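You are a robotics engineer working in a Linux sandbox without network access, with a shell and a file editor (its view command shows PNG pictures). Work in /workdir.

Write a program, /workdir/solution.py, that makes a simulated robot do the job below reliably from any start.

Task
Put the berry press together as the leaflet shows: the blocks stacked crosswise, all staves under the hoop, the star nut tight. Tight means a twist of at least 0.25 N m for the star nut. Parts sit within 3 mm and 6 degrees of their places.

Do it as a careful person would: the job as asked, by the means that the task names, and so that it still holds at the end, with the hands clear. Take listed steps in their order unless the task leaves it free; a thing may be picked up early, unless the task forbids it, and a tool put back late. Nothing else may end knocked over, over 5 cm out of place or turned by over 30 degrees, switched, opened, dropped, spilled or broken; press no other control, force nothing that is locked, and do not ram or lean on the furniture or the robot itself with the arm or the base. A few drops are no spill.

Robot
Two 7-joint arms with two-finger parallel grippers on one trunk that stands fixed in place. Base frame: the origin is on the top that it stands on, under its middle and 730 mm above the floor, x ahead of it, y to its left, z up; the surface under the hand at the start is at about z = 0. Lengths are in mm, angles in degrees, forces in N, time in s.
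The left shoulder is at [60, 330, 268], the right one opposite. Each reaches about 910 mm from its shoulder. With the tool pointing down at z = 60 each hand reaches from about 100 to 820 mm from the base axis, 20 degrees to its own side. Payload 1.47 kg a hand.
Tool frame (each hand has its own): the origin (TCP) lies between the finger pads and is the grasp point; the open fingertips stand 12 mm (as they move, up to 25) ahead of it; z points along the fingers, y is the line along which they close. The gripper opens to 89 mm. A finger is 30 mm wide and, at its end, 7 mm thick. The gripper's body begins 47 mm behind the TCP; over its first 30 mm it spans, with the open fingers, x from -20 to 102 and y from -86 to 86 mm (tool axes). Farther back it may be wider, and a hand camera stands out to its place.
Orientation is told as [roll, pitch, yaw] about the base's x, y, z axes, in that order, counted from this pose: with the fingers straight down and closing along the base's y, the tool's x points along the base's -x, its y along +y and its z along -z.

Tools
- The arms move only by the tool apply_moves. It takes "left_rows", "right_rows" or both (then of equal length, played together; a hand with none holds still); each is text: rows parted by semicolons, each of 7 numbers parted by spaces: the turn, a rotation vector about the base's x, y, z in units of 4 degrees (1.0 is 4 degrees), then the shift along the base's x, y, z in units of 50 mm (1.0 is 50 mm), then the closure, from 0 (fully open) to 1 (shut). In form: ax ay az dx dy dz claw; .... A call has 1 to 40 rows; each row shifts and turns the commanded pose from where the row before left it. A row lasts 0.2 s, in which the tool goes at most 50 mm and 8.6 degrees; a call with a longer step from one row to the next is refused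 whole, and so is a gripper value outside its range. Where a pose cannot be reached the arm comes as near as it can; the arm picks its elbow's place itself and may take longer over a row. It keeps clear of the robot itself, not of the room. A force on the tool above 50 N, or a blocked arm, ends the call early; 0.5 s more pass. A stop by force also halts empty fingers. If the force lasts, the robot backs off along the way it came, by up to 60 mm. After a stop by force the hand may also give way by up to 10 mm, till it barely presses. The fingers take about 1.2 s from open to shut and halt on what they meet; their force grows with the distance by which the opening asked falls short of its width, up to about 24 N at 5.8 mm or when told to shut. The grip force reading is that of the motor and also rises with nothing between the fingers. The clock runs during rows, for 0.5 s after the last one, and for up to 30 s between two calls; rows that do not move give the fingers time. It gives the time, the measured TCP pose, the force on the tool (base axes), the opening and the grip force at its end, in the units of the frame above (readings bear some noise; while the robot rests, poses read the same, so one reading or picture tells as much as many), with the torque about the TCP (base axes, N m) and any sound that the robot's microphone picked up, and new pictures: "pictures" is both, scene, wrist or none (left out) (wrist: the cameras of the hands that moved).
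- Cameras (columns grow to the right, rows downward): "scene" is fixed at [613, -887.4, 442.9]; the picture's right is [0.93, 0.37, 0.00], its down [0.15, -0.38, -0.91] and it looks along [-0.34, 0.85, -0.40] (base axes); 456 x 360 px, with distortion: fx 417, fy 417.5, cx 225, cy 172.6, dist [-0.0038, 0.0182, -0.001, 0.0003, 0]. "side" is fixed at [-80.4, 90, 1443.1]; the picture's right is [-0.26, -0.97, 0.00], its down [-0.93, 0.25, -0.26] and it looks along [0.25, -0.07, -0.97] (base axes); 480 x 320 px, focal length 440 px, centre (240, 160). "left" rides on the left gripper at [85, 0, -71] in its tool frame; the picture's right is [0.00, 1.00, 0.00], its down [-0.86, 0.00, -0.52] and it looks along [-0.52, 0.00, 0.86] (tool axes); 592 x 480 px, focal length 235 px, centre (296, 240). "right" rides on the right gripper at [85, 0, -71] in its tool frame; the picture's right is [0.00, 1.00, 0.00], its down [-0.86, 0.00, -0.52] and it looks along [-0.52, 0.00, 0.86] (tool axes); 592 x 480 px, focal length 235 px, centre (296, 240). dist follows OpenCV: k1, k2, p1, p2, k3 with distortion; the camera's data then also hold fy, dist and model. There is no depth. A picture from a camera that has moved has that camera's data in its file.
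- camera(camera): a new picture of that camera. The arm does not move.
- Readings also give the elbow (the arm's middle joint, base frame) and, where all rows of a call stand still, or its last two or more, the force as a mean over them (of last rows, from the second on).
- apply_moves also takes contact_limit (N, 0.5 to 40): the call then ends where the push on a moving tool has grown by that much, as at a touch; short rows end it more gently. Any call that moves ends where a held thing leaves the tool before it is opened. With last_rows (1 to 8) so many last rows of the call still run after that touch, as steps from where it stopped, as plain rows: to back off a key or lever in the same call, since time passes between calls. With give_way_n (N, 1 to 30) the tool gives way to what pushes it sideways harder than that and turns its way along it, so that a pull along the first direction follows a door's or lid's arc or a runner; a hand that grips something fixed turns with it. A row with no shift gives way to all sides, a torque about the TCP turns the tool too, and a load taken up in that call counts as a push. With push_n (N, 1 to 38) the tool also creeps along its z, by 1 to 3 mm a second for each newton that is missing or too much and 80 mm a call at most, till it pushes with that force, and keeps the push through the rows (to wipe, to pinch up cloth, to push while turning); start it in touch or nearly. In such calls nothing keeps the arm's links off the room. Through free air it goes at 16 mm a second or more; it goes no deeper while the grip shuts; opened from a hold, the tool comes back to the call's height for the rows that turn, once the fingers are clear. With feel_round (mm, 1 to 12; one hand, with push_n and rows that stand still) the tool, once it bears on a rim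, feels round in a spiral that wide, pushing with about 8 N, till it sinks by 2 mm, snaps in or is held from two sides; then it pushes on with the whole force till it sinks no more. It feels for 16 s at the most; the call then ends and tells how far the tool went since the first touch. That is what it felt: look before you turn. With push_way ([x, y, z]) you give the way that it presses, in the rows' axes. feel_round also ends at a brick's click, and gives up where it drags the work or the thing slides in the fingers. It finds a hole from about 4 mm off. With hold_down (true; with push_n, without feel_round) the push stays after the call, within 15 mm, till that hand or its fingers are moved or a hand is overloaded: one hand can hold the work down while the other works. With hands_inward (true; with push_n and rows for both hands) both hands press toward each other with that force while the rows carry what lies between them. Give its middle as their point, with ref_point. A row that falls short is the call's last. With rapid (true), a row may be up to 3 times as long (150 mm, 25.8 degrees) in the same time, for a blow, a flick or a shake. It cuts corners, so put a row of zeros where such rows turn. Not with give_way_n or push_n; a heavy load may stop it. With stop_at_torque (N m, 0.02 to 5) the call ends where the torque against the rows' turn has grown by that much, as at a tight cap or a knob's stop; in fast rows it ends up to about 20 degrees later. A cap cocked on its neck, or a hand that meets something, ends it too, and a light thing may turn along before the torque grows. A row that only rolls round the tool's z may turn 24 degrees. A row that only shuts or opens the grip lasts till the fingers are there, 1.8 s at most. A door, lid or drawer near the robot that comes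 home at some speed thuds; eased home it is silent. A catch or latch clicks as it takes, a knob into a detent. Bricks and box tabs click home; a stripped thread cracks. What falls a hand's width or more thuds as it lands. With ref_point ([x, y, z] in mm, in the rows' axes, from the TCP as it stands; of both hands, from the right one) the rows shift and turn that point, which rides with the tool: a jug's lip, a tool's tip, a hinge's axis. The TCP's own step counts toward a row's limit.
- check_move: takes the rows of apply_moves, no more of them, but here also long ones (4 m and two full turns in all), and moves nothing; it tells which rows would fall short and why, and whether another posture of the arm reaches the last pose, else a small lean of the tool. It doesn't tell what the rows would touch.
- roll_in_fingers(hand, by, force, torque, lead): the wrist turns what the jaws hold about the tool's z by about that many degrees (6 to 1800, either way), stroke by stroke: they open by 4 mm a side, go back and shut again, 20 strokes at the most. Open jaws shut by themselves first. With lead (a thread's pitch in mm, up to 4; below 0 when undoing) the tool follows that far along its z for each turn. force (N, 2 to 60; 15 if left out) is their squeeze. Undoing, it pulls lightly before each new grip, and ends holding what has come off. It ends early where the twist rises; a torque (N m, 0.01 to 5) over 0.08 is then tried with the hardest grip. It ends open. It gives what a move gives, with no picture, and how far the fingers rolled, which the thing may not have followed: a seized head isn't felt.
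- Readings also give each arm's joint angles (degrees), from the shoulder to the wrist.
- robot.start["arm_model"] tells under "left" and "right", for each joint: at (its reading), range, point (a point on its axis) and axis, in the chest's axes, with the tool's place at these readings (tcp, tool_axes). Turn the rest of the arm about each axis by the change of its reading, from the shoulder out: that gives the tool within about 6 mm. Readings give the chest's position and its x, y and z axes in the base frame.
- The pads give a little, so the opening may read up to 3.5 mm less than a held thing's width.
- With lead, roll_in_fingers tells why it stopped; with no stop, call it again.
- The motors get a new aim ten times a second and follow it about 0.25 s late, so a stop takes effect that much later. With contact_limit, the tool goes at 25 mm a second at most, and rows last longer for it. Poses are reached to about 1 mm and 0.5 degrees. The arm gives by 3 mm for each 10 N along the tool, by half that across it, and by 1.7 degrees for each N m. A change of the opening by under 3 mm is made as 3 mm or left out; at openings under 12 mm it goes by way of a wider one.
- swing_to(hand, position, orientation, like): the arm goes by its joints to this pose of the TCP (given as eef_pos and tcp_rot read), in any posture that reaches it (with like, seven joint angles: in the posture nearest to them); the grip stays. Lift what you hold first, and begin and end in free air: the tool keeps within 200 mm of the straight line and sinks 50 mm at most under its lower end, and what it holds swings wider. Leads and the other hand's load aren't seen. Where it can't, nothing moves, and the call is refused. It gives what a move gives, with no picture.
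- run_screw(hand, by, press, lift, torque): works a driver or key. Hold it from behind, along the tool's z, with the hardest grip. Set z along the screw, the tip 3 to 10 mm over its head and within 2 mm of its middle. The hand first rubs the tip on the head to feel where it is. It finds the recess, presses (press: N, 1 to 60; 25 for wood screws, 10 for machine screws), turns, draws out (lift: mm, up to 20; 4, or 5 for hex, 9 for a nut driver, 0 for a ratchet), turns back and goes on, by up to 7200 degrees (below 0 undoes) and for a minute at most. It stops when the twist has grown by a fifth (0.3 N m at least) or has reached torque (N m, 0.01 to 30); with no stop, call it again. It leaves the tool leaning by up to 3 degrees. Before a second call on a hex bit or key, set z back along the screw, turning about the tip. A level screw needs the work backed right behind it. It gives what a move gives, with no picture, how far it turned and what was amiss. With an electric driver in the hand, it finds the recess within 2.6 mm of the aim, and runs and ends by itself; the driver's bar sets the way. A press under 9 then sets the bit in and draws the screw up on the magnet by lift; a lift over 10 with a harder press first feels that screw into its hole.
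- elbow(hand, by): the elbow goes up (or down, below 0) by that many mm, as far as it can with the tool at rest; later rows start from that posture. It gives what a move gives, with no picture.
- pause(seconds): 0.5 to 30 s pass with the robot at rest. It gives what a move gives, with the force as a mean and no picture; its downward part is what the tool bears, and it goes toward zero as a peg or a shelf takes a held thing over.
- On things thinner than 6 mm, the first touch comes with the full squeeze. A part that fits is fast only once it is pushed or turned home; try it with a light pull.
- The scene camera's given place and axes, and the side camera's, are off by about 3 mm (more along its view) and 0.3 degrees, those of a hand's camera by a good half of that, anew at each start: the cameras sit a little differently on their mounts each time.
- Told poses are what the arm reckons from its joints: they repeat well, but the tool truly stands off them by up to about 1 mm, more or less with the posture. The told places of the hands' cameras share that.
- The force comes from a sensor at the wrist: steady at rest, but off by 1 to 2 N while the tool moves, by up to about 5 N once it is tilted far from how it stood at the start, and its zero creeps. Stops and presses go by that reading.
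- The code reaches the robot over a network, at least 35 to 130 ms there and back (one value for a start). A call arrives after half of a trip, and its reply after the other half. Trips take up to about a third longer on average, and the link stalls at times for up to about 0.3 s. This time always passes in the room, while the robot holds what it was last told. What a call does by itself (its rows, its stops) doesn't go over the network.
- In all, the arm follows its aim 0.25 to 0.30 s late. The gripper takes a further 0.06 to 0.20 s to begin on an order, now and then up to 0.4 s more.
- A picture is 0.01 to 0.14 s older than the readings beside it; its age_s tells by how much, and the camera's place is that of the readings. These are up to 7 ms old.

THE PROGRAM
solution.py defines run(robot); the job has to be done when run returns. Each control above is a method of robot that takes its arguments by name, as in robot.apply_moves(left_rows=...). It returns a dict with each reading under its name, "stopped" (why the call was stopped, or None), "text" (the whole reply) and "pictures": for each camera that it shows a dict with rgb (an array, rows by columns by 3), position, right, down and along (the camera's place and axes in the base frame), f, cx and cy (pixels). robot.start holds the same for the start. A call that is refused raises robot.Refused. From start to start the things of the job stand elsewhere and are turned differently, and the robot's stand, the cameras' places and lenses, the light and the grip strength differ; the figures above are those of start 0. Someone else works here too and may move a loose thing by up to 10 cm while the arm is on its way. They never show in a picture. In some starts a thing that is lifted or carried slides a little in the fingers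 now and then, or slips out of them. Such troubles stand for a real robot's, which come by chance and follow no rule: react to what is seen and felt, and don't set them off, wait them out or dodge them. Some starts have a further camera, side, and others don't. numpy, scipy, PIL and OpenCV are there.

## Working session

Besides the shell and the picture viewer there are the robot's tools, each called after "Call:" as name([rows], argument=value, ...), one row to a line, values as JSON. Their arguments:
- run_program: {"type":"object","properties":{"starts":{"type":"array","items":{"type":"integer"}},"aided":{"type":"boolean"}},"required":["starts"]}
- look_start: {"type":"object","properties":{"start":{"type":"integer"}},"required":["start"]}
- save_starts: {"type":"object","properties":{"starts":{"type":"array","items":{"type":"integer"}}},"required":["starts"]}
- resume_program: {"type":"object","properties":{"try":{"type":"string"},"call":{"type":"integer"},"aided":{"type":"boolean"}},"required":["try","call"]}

Start 0 reads:
time: 0.0
left_eef_pos: [363.1, 147.2, 324.8]
left_tcp_rot: [0.0, 0.1, 0.1]
left_wrist_force: [0.0, 0.0, 0.0]
left_ft_torque: [0.0, 0.0, 0.0]
left_opening: 88.9
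left_grasp_force: 0.1
left_joint angles: [68.0, -28.5, -28.7, 124.2, -13.3, 81.6, -135.6]
left_elbow: [46.2, 432.0, 548.1]
right_eef_pos: [376.7, -108.5, 308.1]
right_tcp_rot: [0.1, 0.0, 0.1]
right_wrist_force: [0.0, 0.0, 0.0]
right_ft_torque: [0.0, 0.0, 0.0]
right_opening: 88.9
right_grasp_force: 0.1
right_joint angles: [58.3, -19.4, -19.9, 122.0, -6.7, 76.3, -139.0]
right_elbow: [49.0, -383.0, 561.0]
chest position: [-0.2, -0.2, 268.0]
chest axes: [[1.0, 0.0004, 0.0], [-0.0004, 1.0, 0.0], [0.0, 0.0, 1.0]]
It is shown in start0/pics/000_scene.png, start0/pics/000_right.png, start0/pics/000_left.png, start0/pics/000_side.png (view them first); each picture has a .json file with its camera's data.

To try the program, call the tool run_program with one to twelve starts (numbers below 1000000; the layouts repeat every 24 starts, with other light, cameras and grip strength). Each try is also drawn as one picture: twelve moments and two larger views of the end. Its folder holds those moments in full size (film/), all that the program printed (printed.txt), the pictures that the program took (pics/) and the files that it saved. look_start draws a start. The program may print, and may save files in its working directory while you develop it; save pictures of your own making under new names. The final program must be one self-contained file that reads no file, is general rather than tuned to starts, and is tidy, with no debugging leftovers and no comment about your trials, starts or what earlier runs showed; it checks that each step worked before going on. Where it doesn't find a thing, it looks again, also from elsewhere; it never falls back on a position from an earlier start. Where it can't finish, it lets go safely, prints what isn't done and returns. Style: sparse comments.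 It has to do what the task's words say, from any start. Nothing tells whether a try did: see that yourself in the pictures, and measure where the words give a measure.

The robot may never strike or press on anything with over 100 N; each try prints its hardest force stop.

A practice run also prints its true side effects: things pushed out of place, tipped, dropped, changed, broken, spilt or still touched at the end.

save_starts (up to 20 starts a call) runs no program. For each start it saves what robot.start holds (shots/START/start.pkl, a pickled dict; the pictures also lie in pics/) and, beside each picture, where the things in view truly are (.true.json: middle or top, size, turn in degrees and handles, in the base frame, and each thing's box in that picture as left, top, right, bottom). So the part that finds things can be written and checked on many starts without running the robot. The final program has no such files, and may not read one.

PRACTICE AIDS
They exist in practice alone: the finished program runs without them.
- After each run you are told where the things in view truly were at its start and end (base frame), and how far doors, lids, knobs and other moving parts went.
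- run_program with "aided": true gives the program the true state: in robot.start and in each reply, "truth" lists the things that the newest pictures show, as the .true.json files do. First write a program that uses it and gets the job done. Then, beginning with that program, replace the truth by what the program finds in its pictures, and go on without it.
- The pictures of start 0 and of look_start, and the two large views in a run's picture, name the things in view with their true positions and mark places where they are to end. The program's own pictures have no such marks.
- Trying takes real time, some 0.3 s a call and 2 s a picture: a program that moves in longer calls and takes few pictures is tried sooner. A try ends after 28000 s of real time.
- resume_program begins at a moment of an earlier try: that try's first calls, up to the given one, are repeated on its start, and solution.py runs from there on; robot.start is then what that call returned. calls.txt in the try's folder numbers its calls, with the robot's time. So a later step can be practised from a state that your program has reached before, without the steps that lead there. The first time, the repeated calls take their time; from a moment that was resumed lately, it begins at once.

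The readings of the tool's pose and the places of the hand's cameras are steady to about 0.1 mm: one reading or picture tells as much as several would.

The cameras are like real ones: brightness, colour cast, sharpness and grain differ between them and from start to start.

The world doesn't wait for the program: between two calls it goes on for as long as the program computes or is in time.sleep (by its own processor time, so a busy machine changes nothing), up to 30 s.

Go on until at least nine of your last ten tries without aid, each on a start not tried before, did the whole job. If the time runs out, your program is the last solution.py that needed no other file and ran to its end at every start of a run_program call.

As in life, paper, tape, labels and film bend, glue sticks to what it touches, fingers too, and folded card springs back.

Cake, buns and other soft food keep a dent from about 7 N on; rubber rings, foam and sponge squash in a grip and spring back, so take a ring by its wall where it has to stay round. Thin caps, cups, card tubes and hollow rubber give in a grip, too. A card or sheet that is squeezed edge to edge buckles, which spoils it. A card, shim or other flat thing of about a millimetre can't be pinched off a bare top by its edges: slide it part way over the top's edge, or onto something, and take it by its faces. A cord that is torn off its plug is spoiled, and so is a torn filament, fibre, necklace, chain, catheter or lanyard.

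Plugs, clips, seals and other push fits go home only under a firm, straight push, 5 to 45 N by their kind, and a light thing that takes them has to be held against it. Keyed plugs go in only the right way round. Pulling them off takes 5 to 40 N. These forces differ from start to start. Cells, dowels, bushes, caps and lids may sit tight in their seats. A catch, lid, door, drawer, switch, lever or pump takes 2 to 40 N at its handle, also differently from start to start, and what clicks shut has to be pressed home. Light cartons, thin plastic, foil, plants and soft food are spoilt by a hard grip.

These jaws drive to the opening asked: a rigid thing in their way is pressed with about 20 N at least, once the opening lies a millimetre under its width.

```bash
cd /workdir; ls -laR . | head -60; cat start0/pics/*.json; nproc; free -g; python3 -c "import cv2, numpy, scipy; print(cv2.__version__, numpy.__version__, scipy.__version__)"
```

```text
.:
total 16
drwxr-xr-x  4 agent agent 4096 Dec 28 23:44 .
drwxr-xr-x 22 root  root  4096 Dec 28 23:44 ..
drwxr-xr-x  2 agent agent 4096 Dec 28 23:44 pics
drwxr-xr-x  3 agent agent 4096 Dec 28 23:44 start0

./pics:
total 8
drwxr-xr-x 2 agent agent 4096 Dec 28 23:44 .
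drwxr-xr-x 4 agent agent 4096 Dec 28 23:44 ..

./start0:
total 12
drwxr-xr-x 3 agent agent 4096 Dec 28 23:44 .
drwxr-xr-x 4 agent agent 4096 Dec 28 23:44 ..
drwxr-xr-x 2 agent agent 4096 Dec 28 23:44 pics

./start0/pics:
total 1440
drwxr-xr-x 2 agent agent   4096 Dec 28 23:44 .
drwxr-xr-x 3 agent agent   4096 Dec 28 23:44 ..
-rw-r--r-- 1 agent agent    190 Jan  1  1970 000_left.json
-rw-r--r-- 1 agent agent 415542 Jan  1  1970 000_left.png
-rw-r--r-- 1 agent agent    192 Jan  1  1970 000_right.json
-rw-r--r-- 1 agent agent 458350 Jan  1  1970 000_right.png
-rw-r--r-- 1 agent agent    273 Jan  1  1970 000_scene.json
-rw-r--r-- 1 agent agent 285594 Jan  1  1970 000_scene.png
-rw-r--r-- 1 agent agent    196 Jan  1  1970 000_side.json
-rw-r--r-- 1 agent agent 282705 Jan  1  1970 000_side.png
{"position": [277.5, 146.8, 394.6], "right": [-0.0022, 1.0, -0.0001], "down": [0.8571, 0.002, 0.515], "along": [0.5151, 0.001, -0.8571], "f": 235.3, "cx": 296.0, "cy": 240.0, "age_s": 0.028}{"position": [291.8, -109.1, 378.0], "right": [-0.001, 1.0, 0.0014], "down": [0.8557, 0.0001, 0.5175], "along": [0.5175, 0.0017, -0.8557], "f": 235.3, "cx": 296.0, "cy": 240.0, "age_s": 0.037}{"position": [613.0, -887.4, 442.9], "right": [0.9276, 0.3735, 0.0], "down": [0.1511, -0.3753, -0.9145], "along": [-0.3416, 0.8483, -0.4046], "f": 417.0, "cx": 225.0, "cy": 172.6, "fy": 417.5, "dist": [-0.0038, 0.0182, -0.001, 0.0003, 0], "model": "radial", "age_s": 0.018}{"position": [-80.4, 90.0, 1443.1], "right": [-0.2583, -0.9661, 0.0], "down": [-0.9331, 0.2494, -0.2592], "along": [0.2504, -0.0669, -0.9658], "f": 439.6, "cx": 240.0, "cy": 160.0, "age_s": 0.045}2
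               total        used        free      shared  buff/cache   available
Mem:               3           0           3           0           0           3
Swap:              0           0           0
4.12.0 2.3.5 1.16.1
```

View /workdir/start0/pics/000_scene.png

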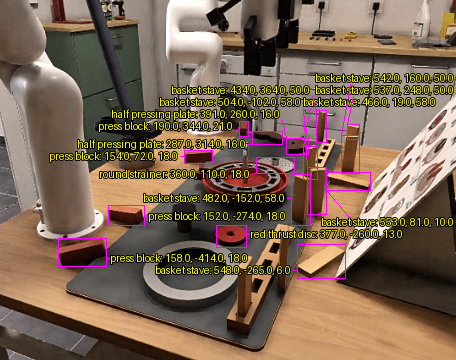

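View /workdir/start0/pics/000_right.png

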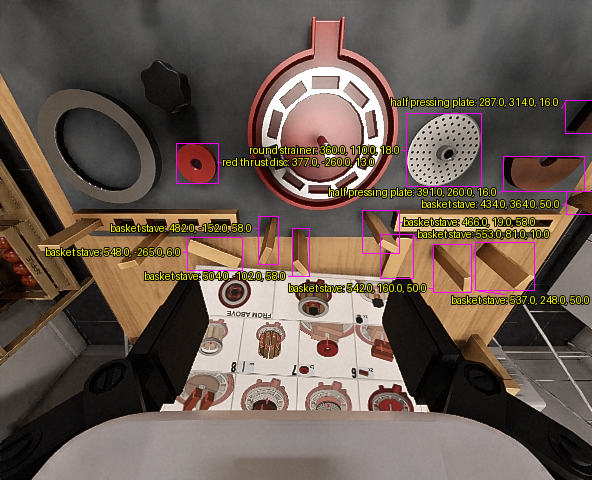

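View /workdir/start0/pics/000_left.png

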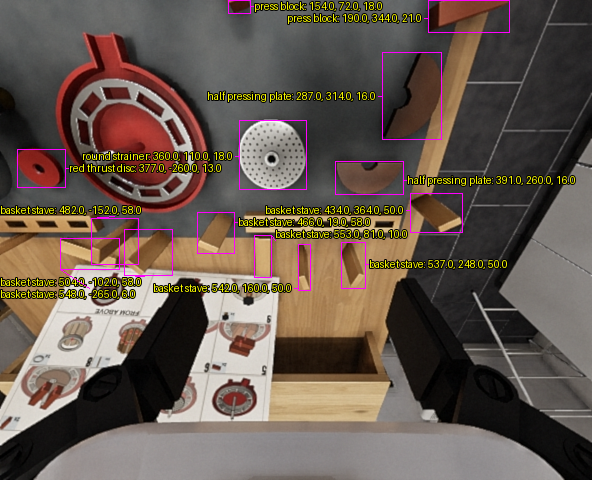

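View /workdir/start0/pics/000_side.png

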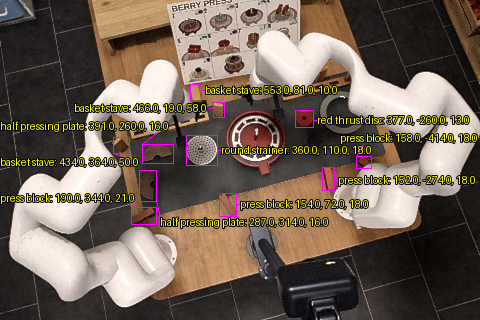

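Call:
save_starts(starts=[0,1,2,3,4,5,6,7,8,9,10,11,12,13,14,15,16,17,18,19])

```text
shots/0: start.pkl, pics/000_scene.true.json, pics/000_right.true.json, pics/000_left.true.json, pics/000_side.true.json
shots/1: start.pkl, pics/000_scene.true.json, pics/000_right.true.json, pics/000_left.true.json, pics/000_side.true.json
shots/2: start.pkl, pics/000_scene.true.json, pics/000_right.true.json, pics/000_left.true.json, pics/000_side.true.json
shots/3: start.pkl, pics/000_scene.true.json, pics/000_right.true.json, pics/000_left.true.json, pics/000_side.true.json
shots/4: start.pkl, pics/000_scene.true.json, pics/000_right.true.json, pics/000_left.true.json, pics/000_side.true.json
shots/5: start.pkl, pics/000_scene.true.json, pics/000_right.true.json, pics/000_left.true.json, pics/000_side.true.json
shots/6: start.pkl, pics/000_scene.true.json, pics/000_right.true.json, pics/000_left.true.json, pics/000_side.true.json
shots/7: start.pkl, pics/000_scene.true.json, pics/000_right.true.json, pics/000_left.true.json, pics/000_side.true.json
shots/8: start.pkl, pics/000_scene.true.json, pics/000_right.true.json, pics/000_left.true.json, pics/000_side.true.json
shots/9: start.pkl, pics/000_scene.true.json, pics/000_right.true.json, pics/000_left.true.json, pics/000_side.true.json
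shots/10: start.pkl, pics/000_scene.true.json, pics/000_right.true.json, pics/000_left.true.json, pics/000_side.true.json
shots/11: start.pkl, pics/000_scene.true.json, pics/000_right.true.json, pics/000_left.true.json, pics/000_side.true.json
shots/12: start.pkl, pics/000_scene.true.json, pics/000_right.true.json, pics/000_left.true.json, pics/000_side.true.json
shots/13: start.pkl, pics/000_scene.true.json, pics/000_right.true.json, pics/000_left.true.json, pics/000_side.true.json
shots/14: start.pkl, pics/000_scene.true.json, pics/000_right.true.json, pics/000_left.true.json, pics/000_side.true.json
shots/15: start.pkl, pics/000_scene.true.json, pics/000_right.true.json, pics/000_left.true.json, pics/000_side.true.json
shots/16: start.pkl, pics/000_scene.true.json, pics/000_right.true.json, pics/000_left.true.json, pics/000_side.true.json
shots/17: start.pkl, pics/000_scene.true.json, pics/000_right.true.json, pics/000_left.true.json, pics/000_side.true.json
shots/18: start.pkl, pics/000_scene.true.json, pics/000_right.true.json, pics/000_left.true.json, pics/000_side.true.json
shots/19: start.pkl, pics/000_scene.true.json, pics/000_right.true.json, pics/000_left.true.json, pics/000_side.true.json
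```

```bash
cd /workdir; ls -R shots | head -40; cat shots/0/pics/*right*.true.json; python3 -c "
import pickle
d=pickle.load(open('shots/0/start.pkl','rb'))
for k,v in d.items():
    if k=='pictures':
        for c,p in v.items(): print(c,{a:(b if a!='rgb' else b.shape) for a,b in p.items()})
    else: print(k,v)
"
```

```text
shots:
0
1
10
11
12
13
14
15
16
17
18
19
2
3
4
5
6
7
8
9

shots/0:
pics
start.pkl

shots/0/pics:
000_left.json
000_left.png
000_left.true.json
000_right.json
000_right.png
000_right.true.json
000_scene.json
000_scene.png
000_scene.true.json
000_side.json
000_side.png
000_side.true.json

{"time_s": 0.0, "things": [{"name": "round strainer", "centre": [360.0, 110.0, 18.0], "size": [104.0, 104.0, 19.0], "yaw": -90.0, "tilt": 0, "foot_top_z": [8.0, 27.0], "box": [406, 113, 481, 186]}, {"name": "half pressing plate", "centre": [391.0, 260.0, 16.0], "size": [102.0, 50.0, 16.0], "yaw": -90.0, "tilt": 0, "foot_top_z": [8.0, 24.0], "box": [503, 156, 584, 191]}, {"name": "half pressing plate", "centre": [287.0, 314.0, 16.0], "size": [102.0, 50.0, 16.0], "yaw": -15.0, "tilt": 0, "foot_top_z": [8.0, 24.0], "box": [565, 100, 592, 133]}, {"name": "press block", "centre": [190.0, 344.0, 21.0], "size": [74.0, 22.0, 26.0], "yaw": 106.0, "tilt": 0, "foot_top_z": [8.0, 34.0]}, {"name": "press block", "centre": [154.0, 72.0, 18.0], "size": [74.0, 22.0, 26.0], "yaw": -163.0, "tilt": 7, "foot_top_z": [0.0, 36.0]}, {"name": "press block", "centre": [152.0, -274.0, 18.0], "size": [74.0, 22.0, 26.0], "yaw": -5.0, "tilt": 7, "foot_top_z": [0.0, 35.0]}, {"name": "press block", "centre": [158.0, -414.0, 18.0], "size": [74.0, 22.0, 26.0], "yaw": 37.0, "tilt": 8, "foot_top_z": [0.0, 36.0]}, {"name": "red thrust disc", "centre": [377.0, -260.0, 13.0], "size": [58.0, 58.0, 10.0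], "yaw": 7.0, "tilt": 0, "foot_top_z": [8.0, 18.0], "box": [176, 143, 218, 183]}, {"name": "basket stave", "centre": [553.0, 81.0, 10.0], "size": [31.0, 12.0, 100.0], "yaw": -94.0, "tilt": 95, "foot_top_z": [0.0, 21.0], "box": [380, 234, 413, 278]}, {"name": "basket stave", "centre": [466.0, 19.0, 58.0], "size": [31.0, 12.0, 100.0], "yaw": -119.0, "tilt": 0, "foot_top_z": [8.0, 108.0], "box": [362, 210, 399, 253]}, {"name": "basket stave", "centre": [537.0, 248.0, 50.0], "size": [31.0, 12.0, 100.0], "yaw": 159.0, "tilt": 0, "foot_top_z": [0.0, 100.0], "box": [475, 242, 534, 290]}, {"name": "basket stave", "centre": [542.0, 160.0, 50.0], "size": [31.0, 12.0, 100.0], "yaw": 17.0, "tilt": 0, "foot_top_z": [0.0, 100.0], "box": [433, 244, 471, 292]}, {"name": "basket stave", "centre": [434.0, 364.0, 50.0], "size": [31.0, 12.0, 100.0], "yaw": 122.0, "tilt": 0, "foot_top_z": [0.0, 100.0], "box": [566, 191, 592, 214]}, {"name": "basket stave", "centre": [504.0, -102.0, 58.0], "size": [31.0, 12.0, 100.0], "yaw": 34.0, "tilt": 0, "foot_top_z": [8.0, 108.0], "box": [292, 228, 309, 276]}, {"name": "basket stave", "centre": [482.0, -152.0, 58.0], "size": [31.0, 12.0, 100.0], "yaw": -26.0, "tilt": 0, "foot_top_z": [8.0, 108.0], "box": [258, 216, 278, 264]}, {"name": "basket stave", "centre": [548.0, -265.0, 6.0], "size": [31.0, 12.0, 100.0], "yaw": -26.0, "tilt": 90, "foot_top_z": [0.0, 12.0], "box": [187, 237, 242, 270]}]}stopped None
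text time: 0.0
left_eef_pos: [363.1, 147.2, 324.8]
left_tcp_rot: [0.0, 0.1, 0.1]
left_wrist_force: [0.0, 0.0, 0.0]
left_ft_torque: [0.0, 0.0, 0.0]
left_opening: 88.9
left_grasp_force: 0.1
left_joint angles: [68.0, -28.5, -28.7, 124.2, -13.3, 81.6, -135.6]
left_elbow: [46.2, 432.0, 548.1]
right_eef_pos: [376.7, -108.5, 308.1]
right_tcp_rot: [0.1, 0.0, 0.1]
right_wrist_force: [0.0, 0.0, 0.0]
right_ft_torque: [0.0, 0.0, 0.0]
right_opening: 88.9
right_grasp_force: 0.1
right_joint angles: [58.3, -19.4, -19.9, 122.0, -6.7, 76.3, -139.0]
right_elbow: [49.0, -383.0, 561.0]
chest position: [-0.2, -0.2, 268.0]
chest axes: [[1.0, 0.0004, 0.0], [-0.0004, 1.0, 0.0], [0.0, 0.0, 1.0]]
time 0.0
left_eef_pos [363.1, 147.2, 324.8]
left_tcp_rot [0.0, 0.1, 0.1]
left_wrist_force [0.0, 0.0, 0.0]
left_ft_torque [0.0, 0.0, 0.0]
left_opening 88.9
left_grasp_force 0.1
left_joint angles [68.0, -28.5, -28.7, 124.2, -13.3, 81.6, -135.6]
left_elbow [46.2, 432.0, 548.1]
right_eef_pos [376.7, -108.5, 308.1]
right_tcp_rot [0.1, 0.0, 0.1]
right_wrist_force [0.0, 0.0, 0.0]
right_ft_torque [0.0, 0.0, 0.0]
right_opening 88.9
right_grasp_force 0.1
right_joint angles [58.3, -19.4, -19.9, 122.0, -6.7, 76.3, -139.0]
right_elbow [49.0, -383.0, 561.0]
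chest position [-0.2, -0.2, 268.0]
chest axes [[1.0, 0.0004, 0.0], [-0.0004, 1.0, 0.0], [0.0, 0.0, 1.0]]
scene {'position': array([ 613. , -887.4,  442.9]), 'right': array([0.9276, 0.3735, 0.    ]), 'down': array([ 0.1511, -0.3753, -0.9145]), 'along': array([-0.3416,  0.8483, -0.4046]), 'f': 417.0, 'cx': 225.0, 'cy': 172.6, 'fy': 417.5, 'dist': array([-0.0038,  0.0182, -0.001 ,  0.0003,  0.    ]), 'model': 'radial', 'age_s': 0.018, 'rgb': (360, 456, 3)}
right {'position': array([ 291.8, -109.1,  378. ]), 'right': array([-0.001 ,  1.    ,  0.0014]), 'down': array([8.557e-01, 1.000e-04, 5.175e-01]), 'along': array([ 0.5175,  0.0017, -0.8557]), 'f': 235.3, 'cx': 296.0, 'cy': 240.0, 'age_s': 0.037, 'rgb': (480, 592, 3)}
left {'position': array([277.5, 146.8, 394.6]), 'right': array([-2.2e-03,  1.0e+00, -1.0e-04]), 'down': array([0.8571, 0.002 , 0.515 ]), 'along': array([ 0.5151,  0.001 , -0.8571]), 'f': 235.3, 'cx': 296.0, 'cy': 240.0, 'age_s': 0.028, 'rgb': (480, 592, 3)}
side {'position': array([ -80.4,   90. , 1443.1]), 'right': array([-0.2583, -0.9661,  0.    ]), 'down': array([-0.9331,  0.2494, -0.2592]), 'along': array([ 0.2504, -0.0669, -0.9658]), 'f': 439.6, 'cx': 240.0, 'cy': 160.0, 'age_s': 0.045, 'rgb': (320, 480, 3)}
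arm_model {'left': {'at': [67.96, -28.49, -28.72, 124.16, -13.29, 81.6, -135.64], 'range': [[-175.0, 175.0], [-116.0, 118.0], [-175.0, 175.0], [-3.0, 181.0], [-175.0, 175.0], [-95.0, 178.0], [-175.0, 175.0]], 'point': [[60.0, 330.0, 0.0], [60.0, 330.0, 0.0], [7.6, 459.5, 257.6], [46.1, 431.5, 279.5], [309.2, 200.2, 303.6], [309.2, 200.2, 303.6], [363.5, 147.1, 206.5]], 'axis': [[0.0, 0.0, -1.0], [0.9269, 0.3753, 0.0], [0.179, -0.4421, -0.8789], [0.6545, 0.7205, -0.2292], [-0.7084, 0.6903, 0.1473], [0.6977, 0.7164, -0.0019], [0.0022, 0.0005, 1.0]], 'slides': [False, False, False, False, False, False, False], 'tcp': [363.1, 147.0, 56.7], 'tool_axes': [[-1.0, -0.002, 0.0022], [-0.002, 1.0, -0.0005], [-0.0022, -0.0005, -1.0]]}, 'right': {'at': [58.31, -19.41, -19.86, 122.05, -6.66, 76.31, -138.96], 'range': [[-175.0, 175.0], [-116.0, 118.0], [-175.0, 175.0], [-3.0, 181.0], [-175.0, 175.0], [-95.0, 178.0], [-175.0, 175.0]], 'point': [[60.0, -330.0, 0.0], [60.0, -330.0, 0.0], [8.8, -412.9, 276.4], [48.5, -382.6, 292.8], [319.0, -158.8, 286.9], [319.0, -158.8, 286.9], [376.4, -108.8, 190.0]], 'axis': [[0.0, 0.0, 1.0], [-0.8509, 0.5254, 0.0], [-0.1746, -0.2828, 0.9431], [-0.632, 0.7667, 0.1129], [0.7327, 0.6385, -0.2355], [-0.657, 0.7539, 0.0002], [0.0008, 0.001, -1.0]], 'slides': [False, False, False, False, False, False, False], 'tcp': [376.5, -108.6, 40.2], 'tool_axes': [[-1.0, -0.0006, -0.0008], [-0.0006, 1.0, 0.001], [0.0008, 0.001, -1.0]]}}
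```

```bash
cd /workdir; mkdir -p v; cat > crop.py <<'E'
import sys,cv2
f,x0,y0,x1,y1,s=sys.argv[1],*map(int,sys.argv[2:7])
im=cv2.imread(f)[y0:y1,x0:x1]
cv2.imwrite(sys.argv[7] if len(sys.argv)>7 else 'v/c.png',cv2.resize(im,None,fx=s,fy=s,interpolation=cv2.INTER_CUBIC))
E
python3 crop.py shots/0/pics/000_right.png 0 0 592 480 2 v/a.png; python3 crop.py shots/0/pics/000_scene.png 0 0 456 360 3 v/b.png; python3 crop.py shots/0/pics/000_side.png 0 0 480 320 3 v/c.png
```

```text
(no output)
```

View /workdir/v/a.png

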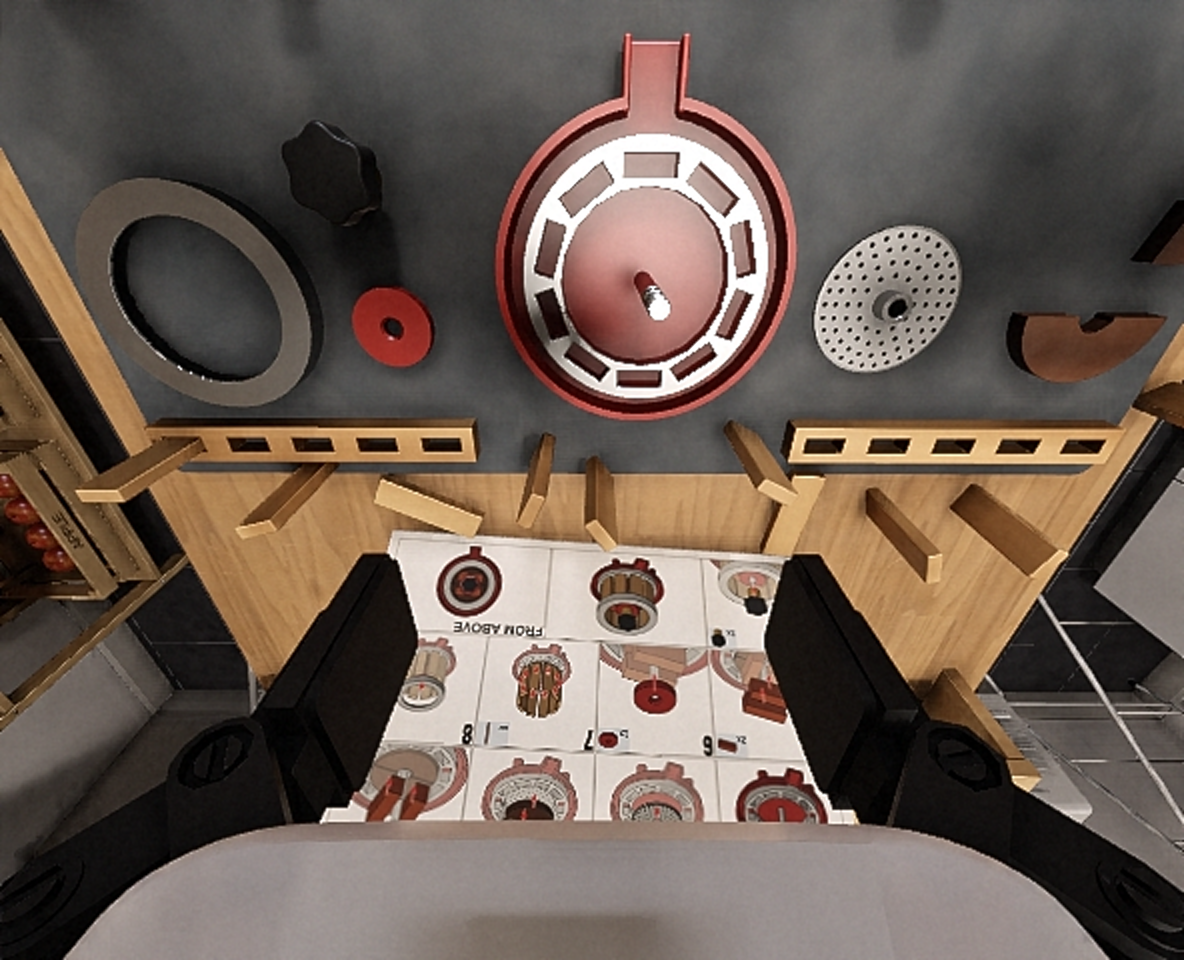

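View /workdir/v/b.png

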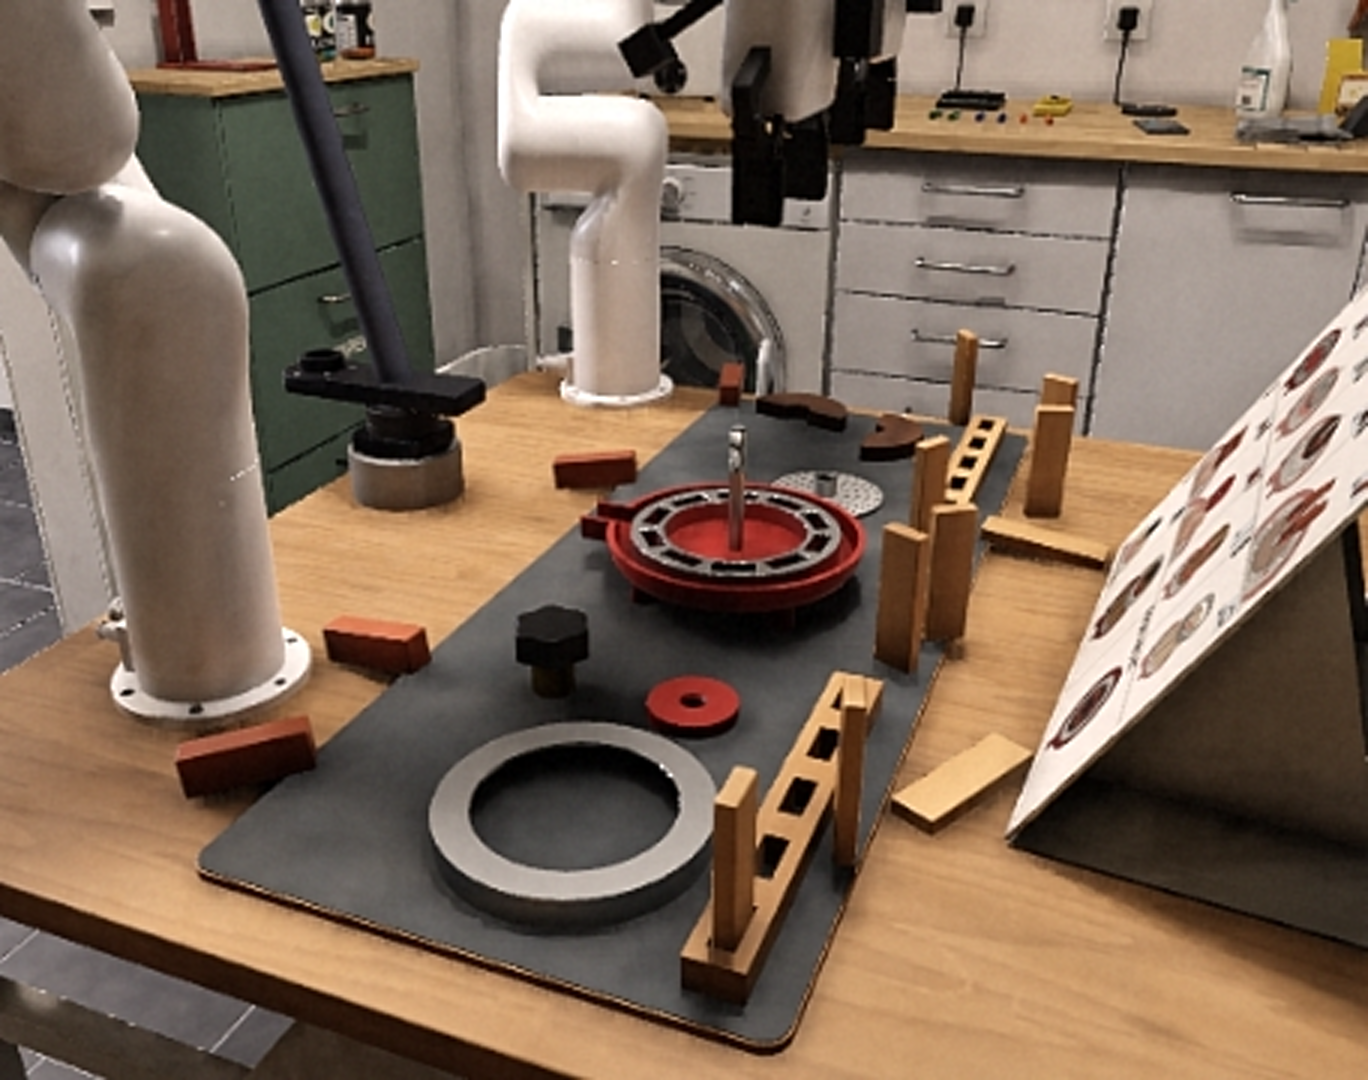

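View /workdir/v/c.png

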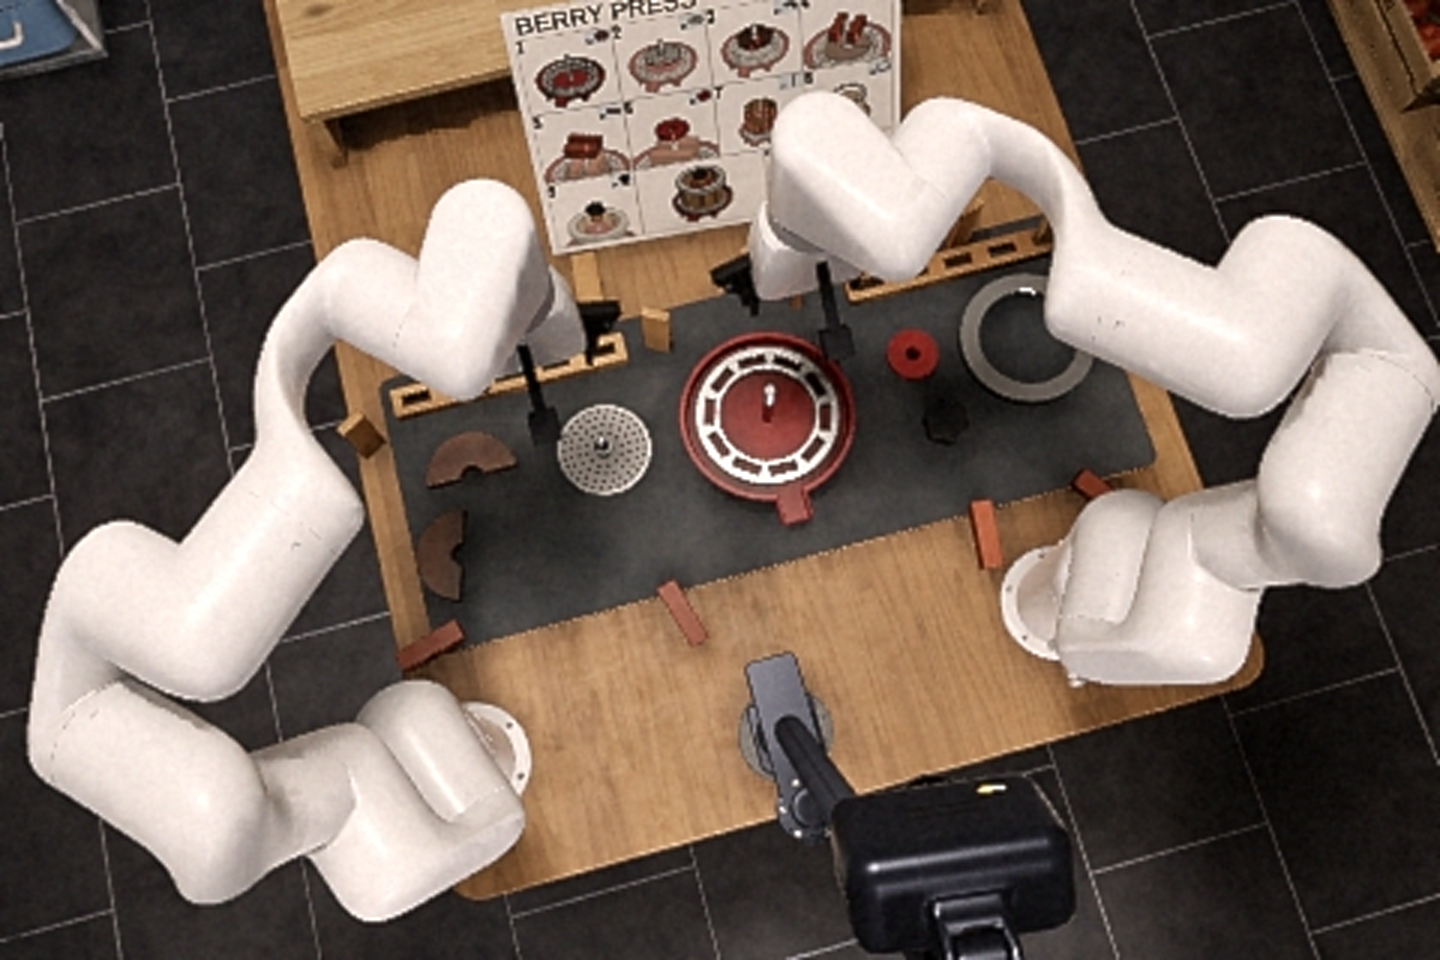

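Call:
save_starts(starts=[20,21,22,23,24,25,26,27,28,29,30,31,32,33,34,35,36,37,38,39])

```text
shots/20: start.pkl, pics/000_scene.true.json, pics/000_right.true.json, pics/000_left.true.json, pics/000_side.true.json
shots/21: start.pkl, pics/000_scene.true.json, pics/000_right.true.json, pics/000_left.true.json, pics/000_side.true.json
shots/22: start.pkl, pics/000_scene.true.json, pics/000_right.true.json, pics/000_left.true.json, pics/000_side.true.json
shots/23: start.pkl, pics/000_scene.true.json, pics/000_right.true.json, pics/000_left.true.json, pics/000_side.true.json
shots/24: start.pkl, pics/000_scene.true.json, pics/000_right.true.json, pics/000_left.true.json, pics/000_side.true.json
shots/25: start.pkl, pics/000_scene.true.json, pics/000_right.true.json, pics/000_left.true.json, pics/000_side.true.json
shots/26: start.pkl, pics/000_scene.true.json, pics/000_right.true.json, pics/000_left.true.json, pics/000_side.true.json
shots/27: start.pkl, pics/000_scene.true.json, pics/000_right.true.json, pics/000_left.true.json, pics/000_side.true.json
shots/28: start.pkl, pics/000_scene.true.json, pics/000_right.true.json, pics/000_left.true.json, pics/000_side.true.json
shots/29: start.pkl, pics/000_scene.true.json, pics/000_right.true.json, pics/000_left.true.json, pics/000_side.true.json
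shots/30: start.pkl, pics/000_scene.true.json, pics/000_right.true.json, pics/000_left.true.json, pics/000_side.true.json
shots/31: start.pkl, pics/000_scene.true.json, pics/000_right.true.json, pics/000_left.true.json, pics/000_side.true.json
shots/32: start.pkl, pics/000_scene.true.json, pics/000_right.true.json, pics/000_left.true.json, pics/000_side.true.json
shots/33: start.pkl, pics/000_scene.true.json, pics/000_right.true.json, pics/000_left.true.json, pics/000_side.true.json
shots/34: start.pkl, pics/000_scene.true.json, pics/000_right.true.json, pics/000_left.true.json, pics/000_side.true.json
shots/35: start.pkl, pics/000_scene.true.json, pics/000_right.true.json, pics/000_left.true.json, pics/000_side.true.json
shots/36: start.pkl, pics/000_scene.true.json, pics/000_right.true.json, pics/000_left.true.json, pics/000_side.true.json
shots/37: start.pkl, pics/000_scene.true.json, pics/000_right.true.json, pics/000_left.true.json, pics/000_side.true.json
shots/38: start.pkl, pics/000_scene.true.json, pics/000_right.true.json, pics/000_left.true.json, pics/000_side.true.json
shots/39: start.pkl, pics/000_scene.true.json, pics/000_right.true.json, pics/000_left.true.json, pics/000_side.true.json
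```

```bash
cd /workdir; cat > mont.py <<'E'
import cv2,numpy as np,sys
def mont(files,cols,out,s=1,labels=None):
    ims=[cv2.imread(f) if isinstance(f,str) else f for f in files]
    ims=[cv2.resize(i,None,fx=s,fy=s,interpolation=cv2.INTER_CUBIC if s>1 else cv2.INTER_AREA) if i is not None else np.zeros((10,10,3),np.uint8) for i in ims]
    h=max(i.shape[0] for i in ims);w=max(i.shape[1] for i in ims)
    rows=(len(ims)+cols-1)//cols
    M=np.zeros((rows*h,cols*w,3),np.uint8)
    for k,i in enumerate(ims):
        i=i.copy()
        if labels: cv2.putText(i,str(labels[k]),(5,20),0,0.6,(0,255,0),2)
        M[k//cols*h:k//cols*h+i.shape[0],k%cols*w:k%cols*w+i.shape[1]]=i
    cv2.imwrite(out,M)
E
python3 -c "
from mont import *
mont([f'shots/{i}/pics/000_side.png' for i in range(12)],3,'v/a.png',1,list(range(12)))
mont([f'shots/{i}/pics/000_side.png' for i in range(12,24)],3,'v/b.png',1,list(range(12,24)))
"
```

```text
(no output)
```

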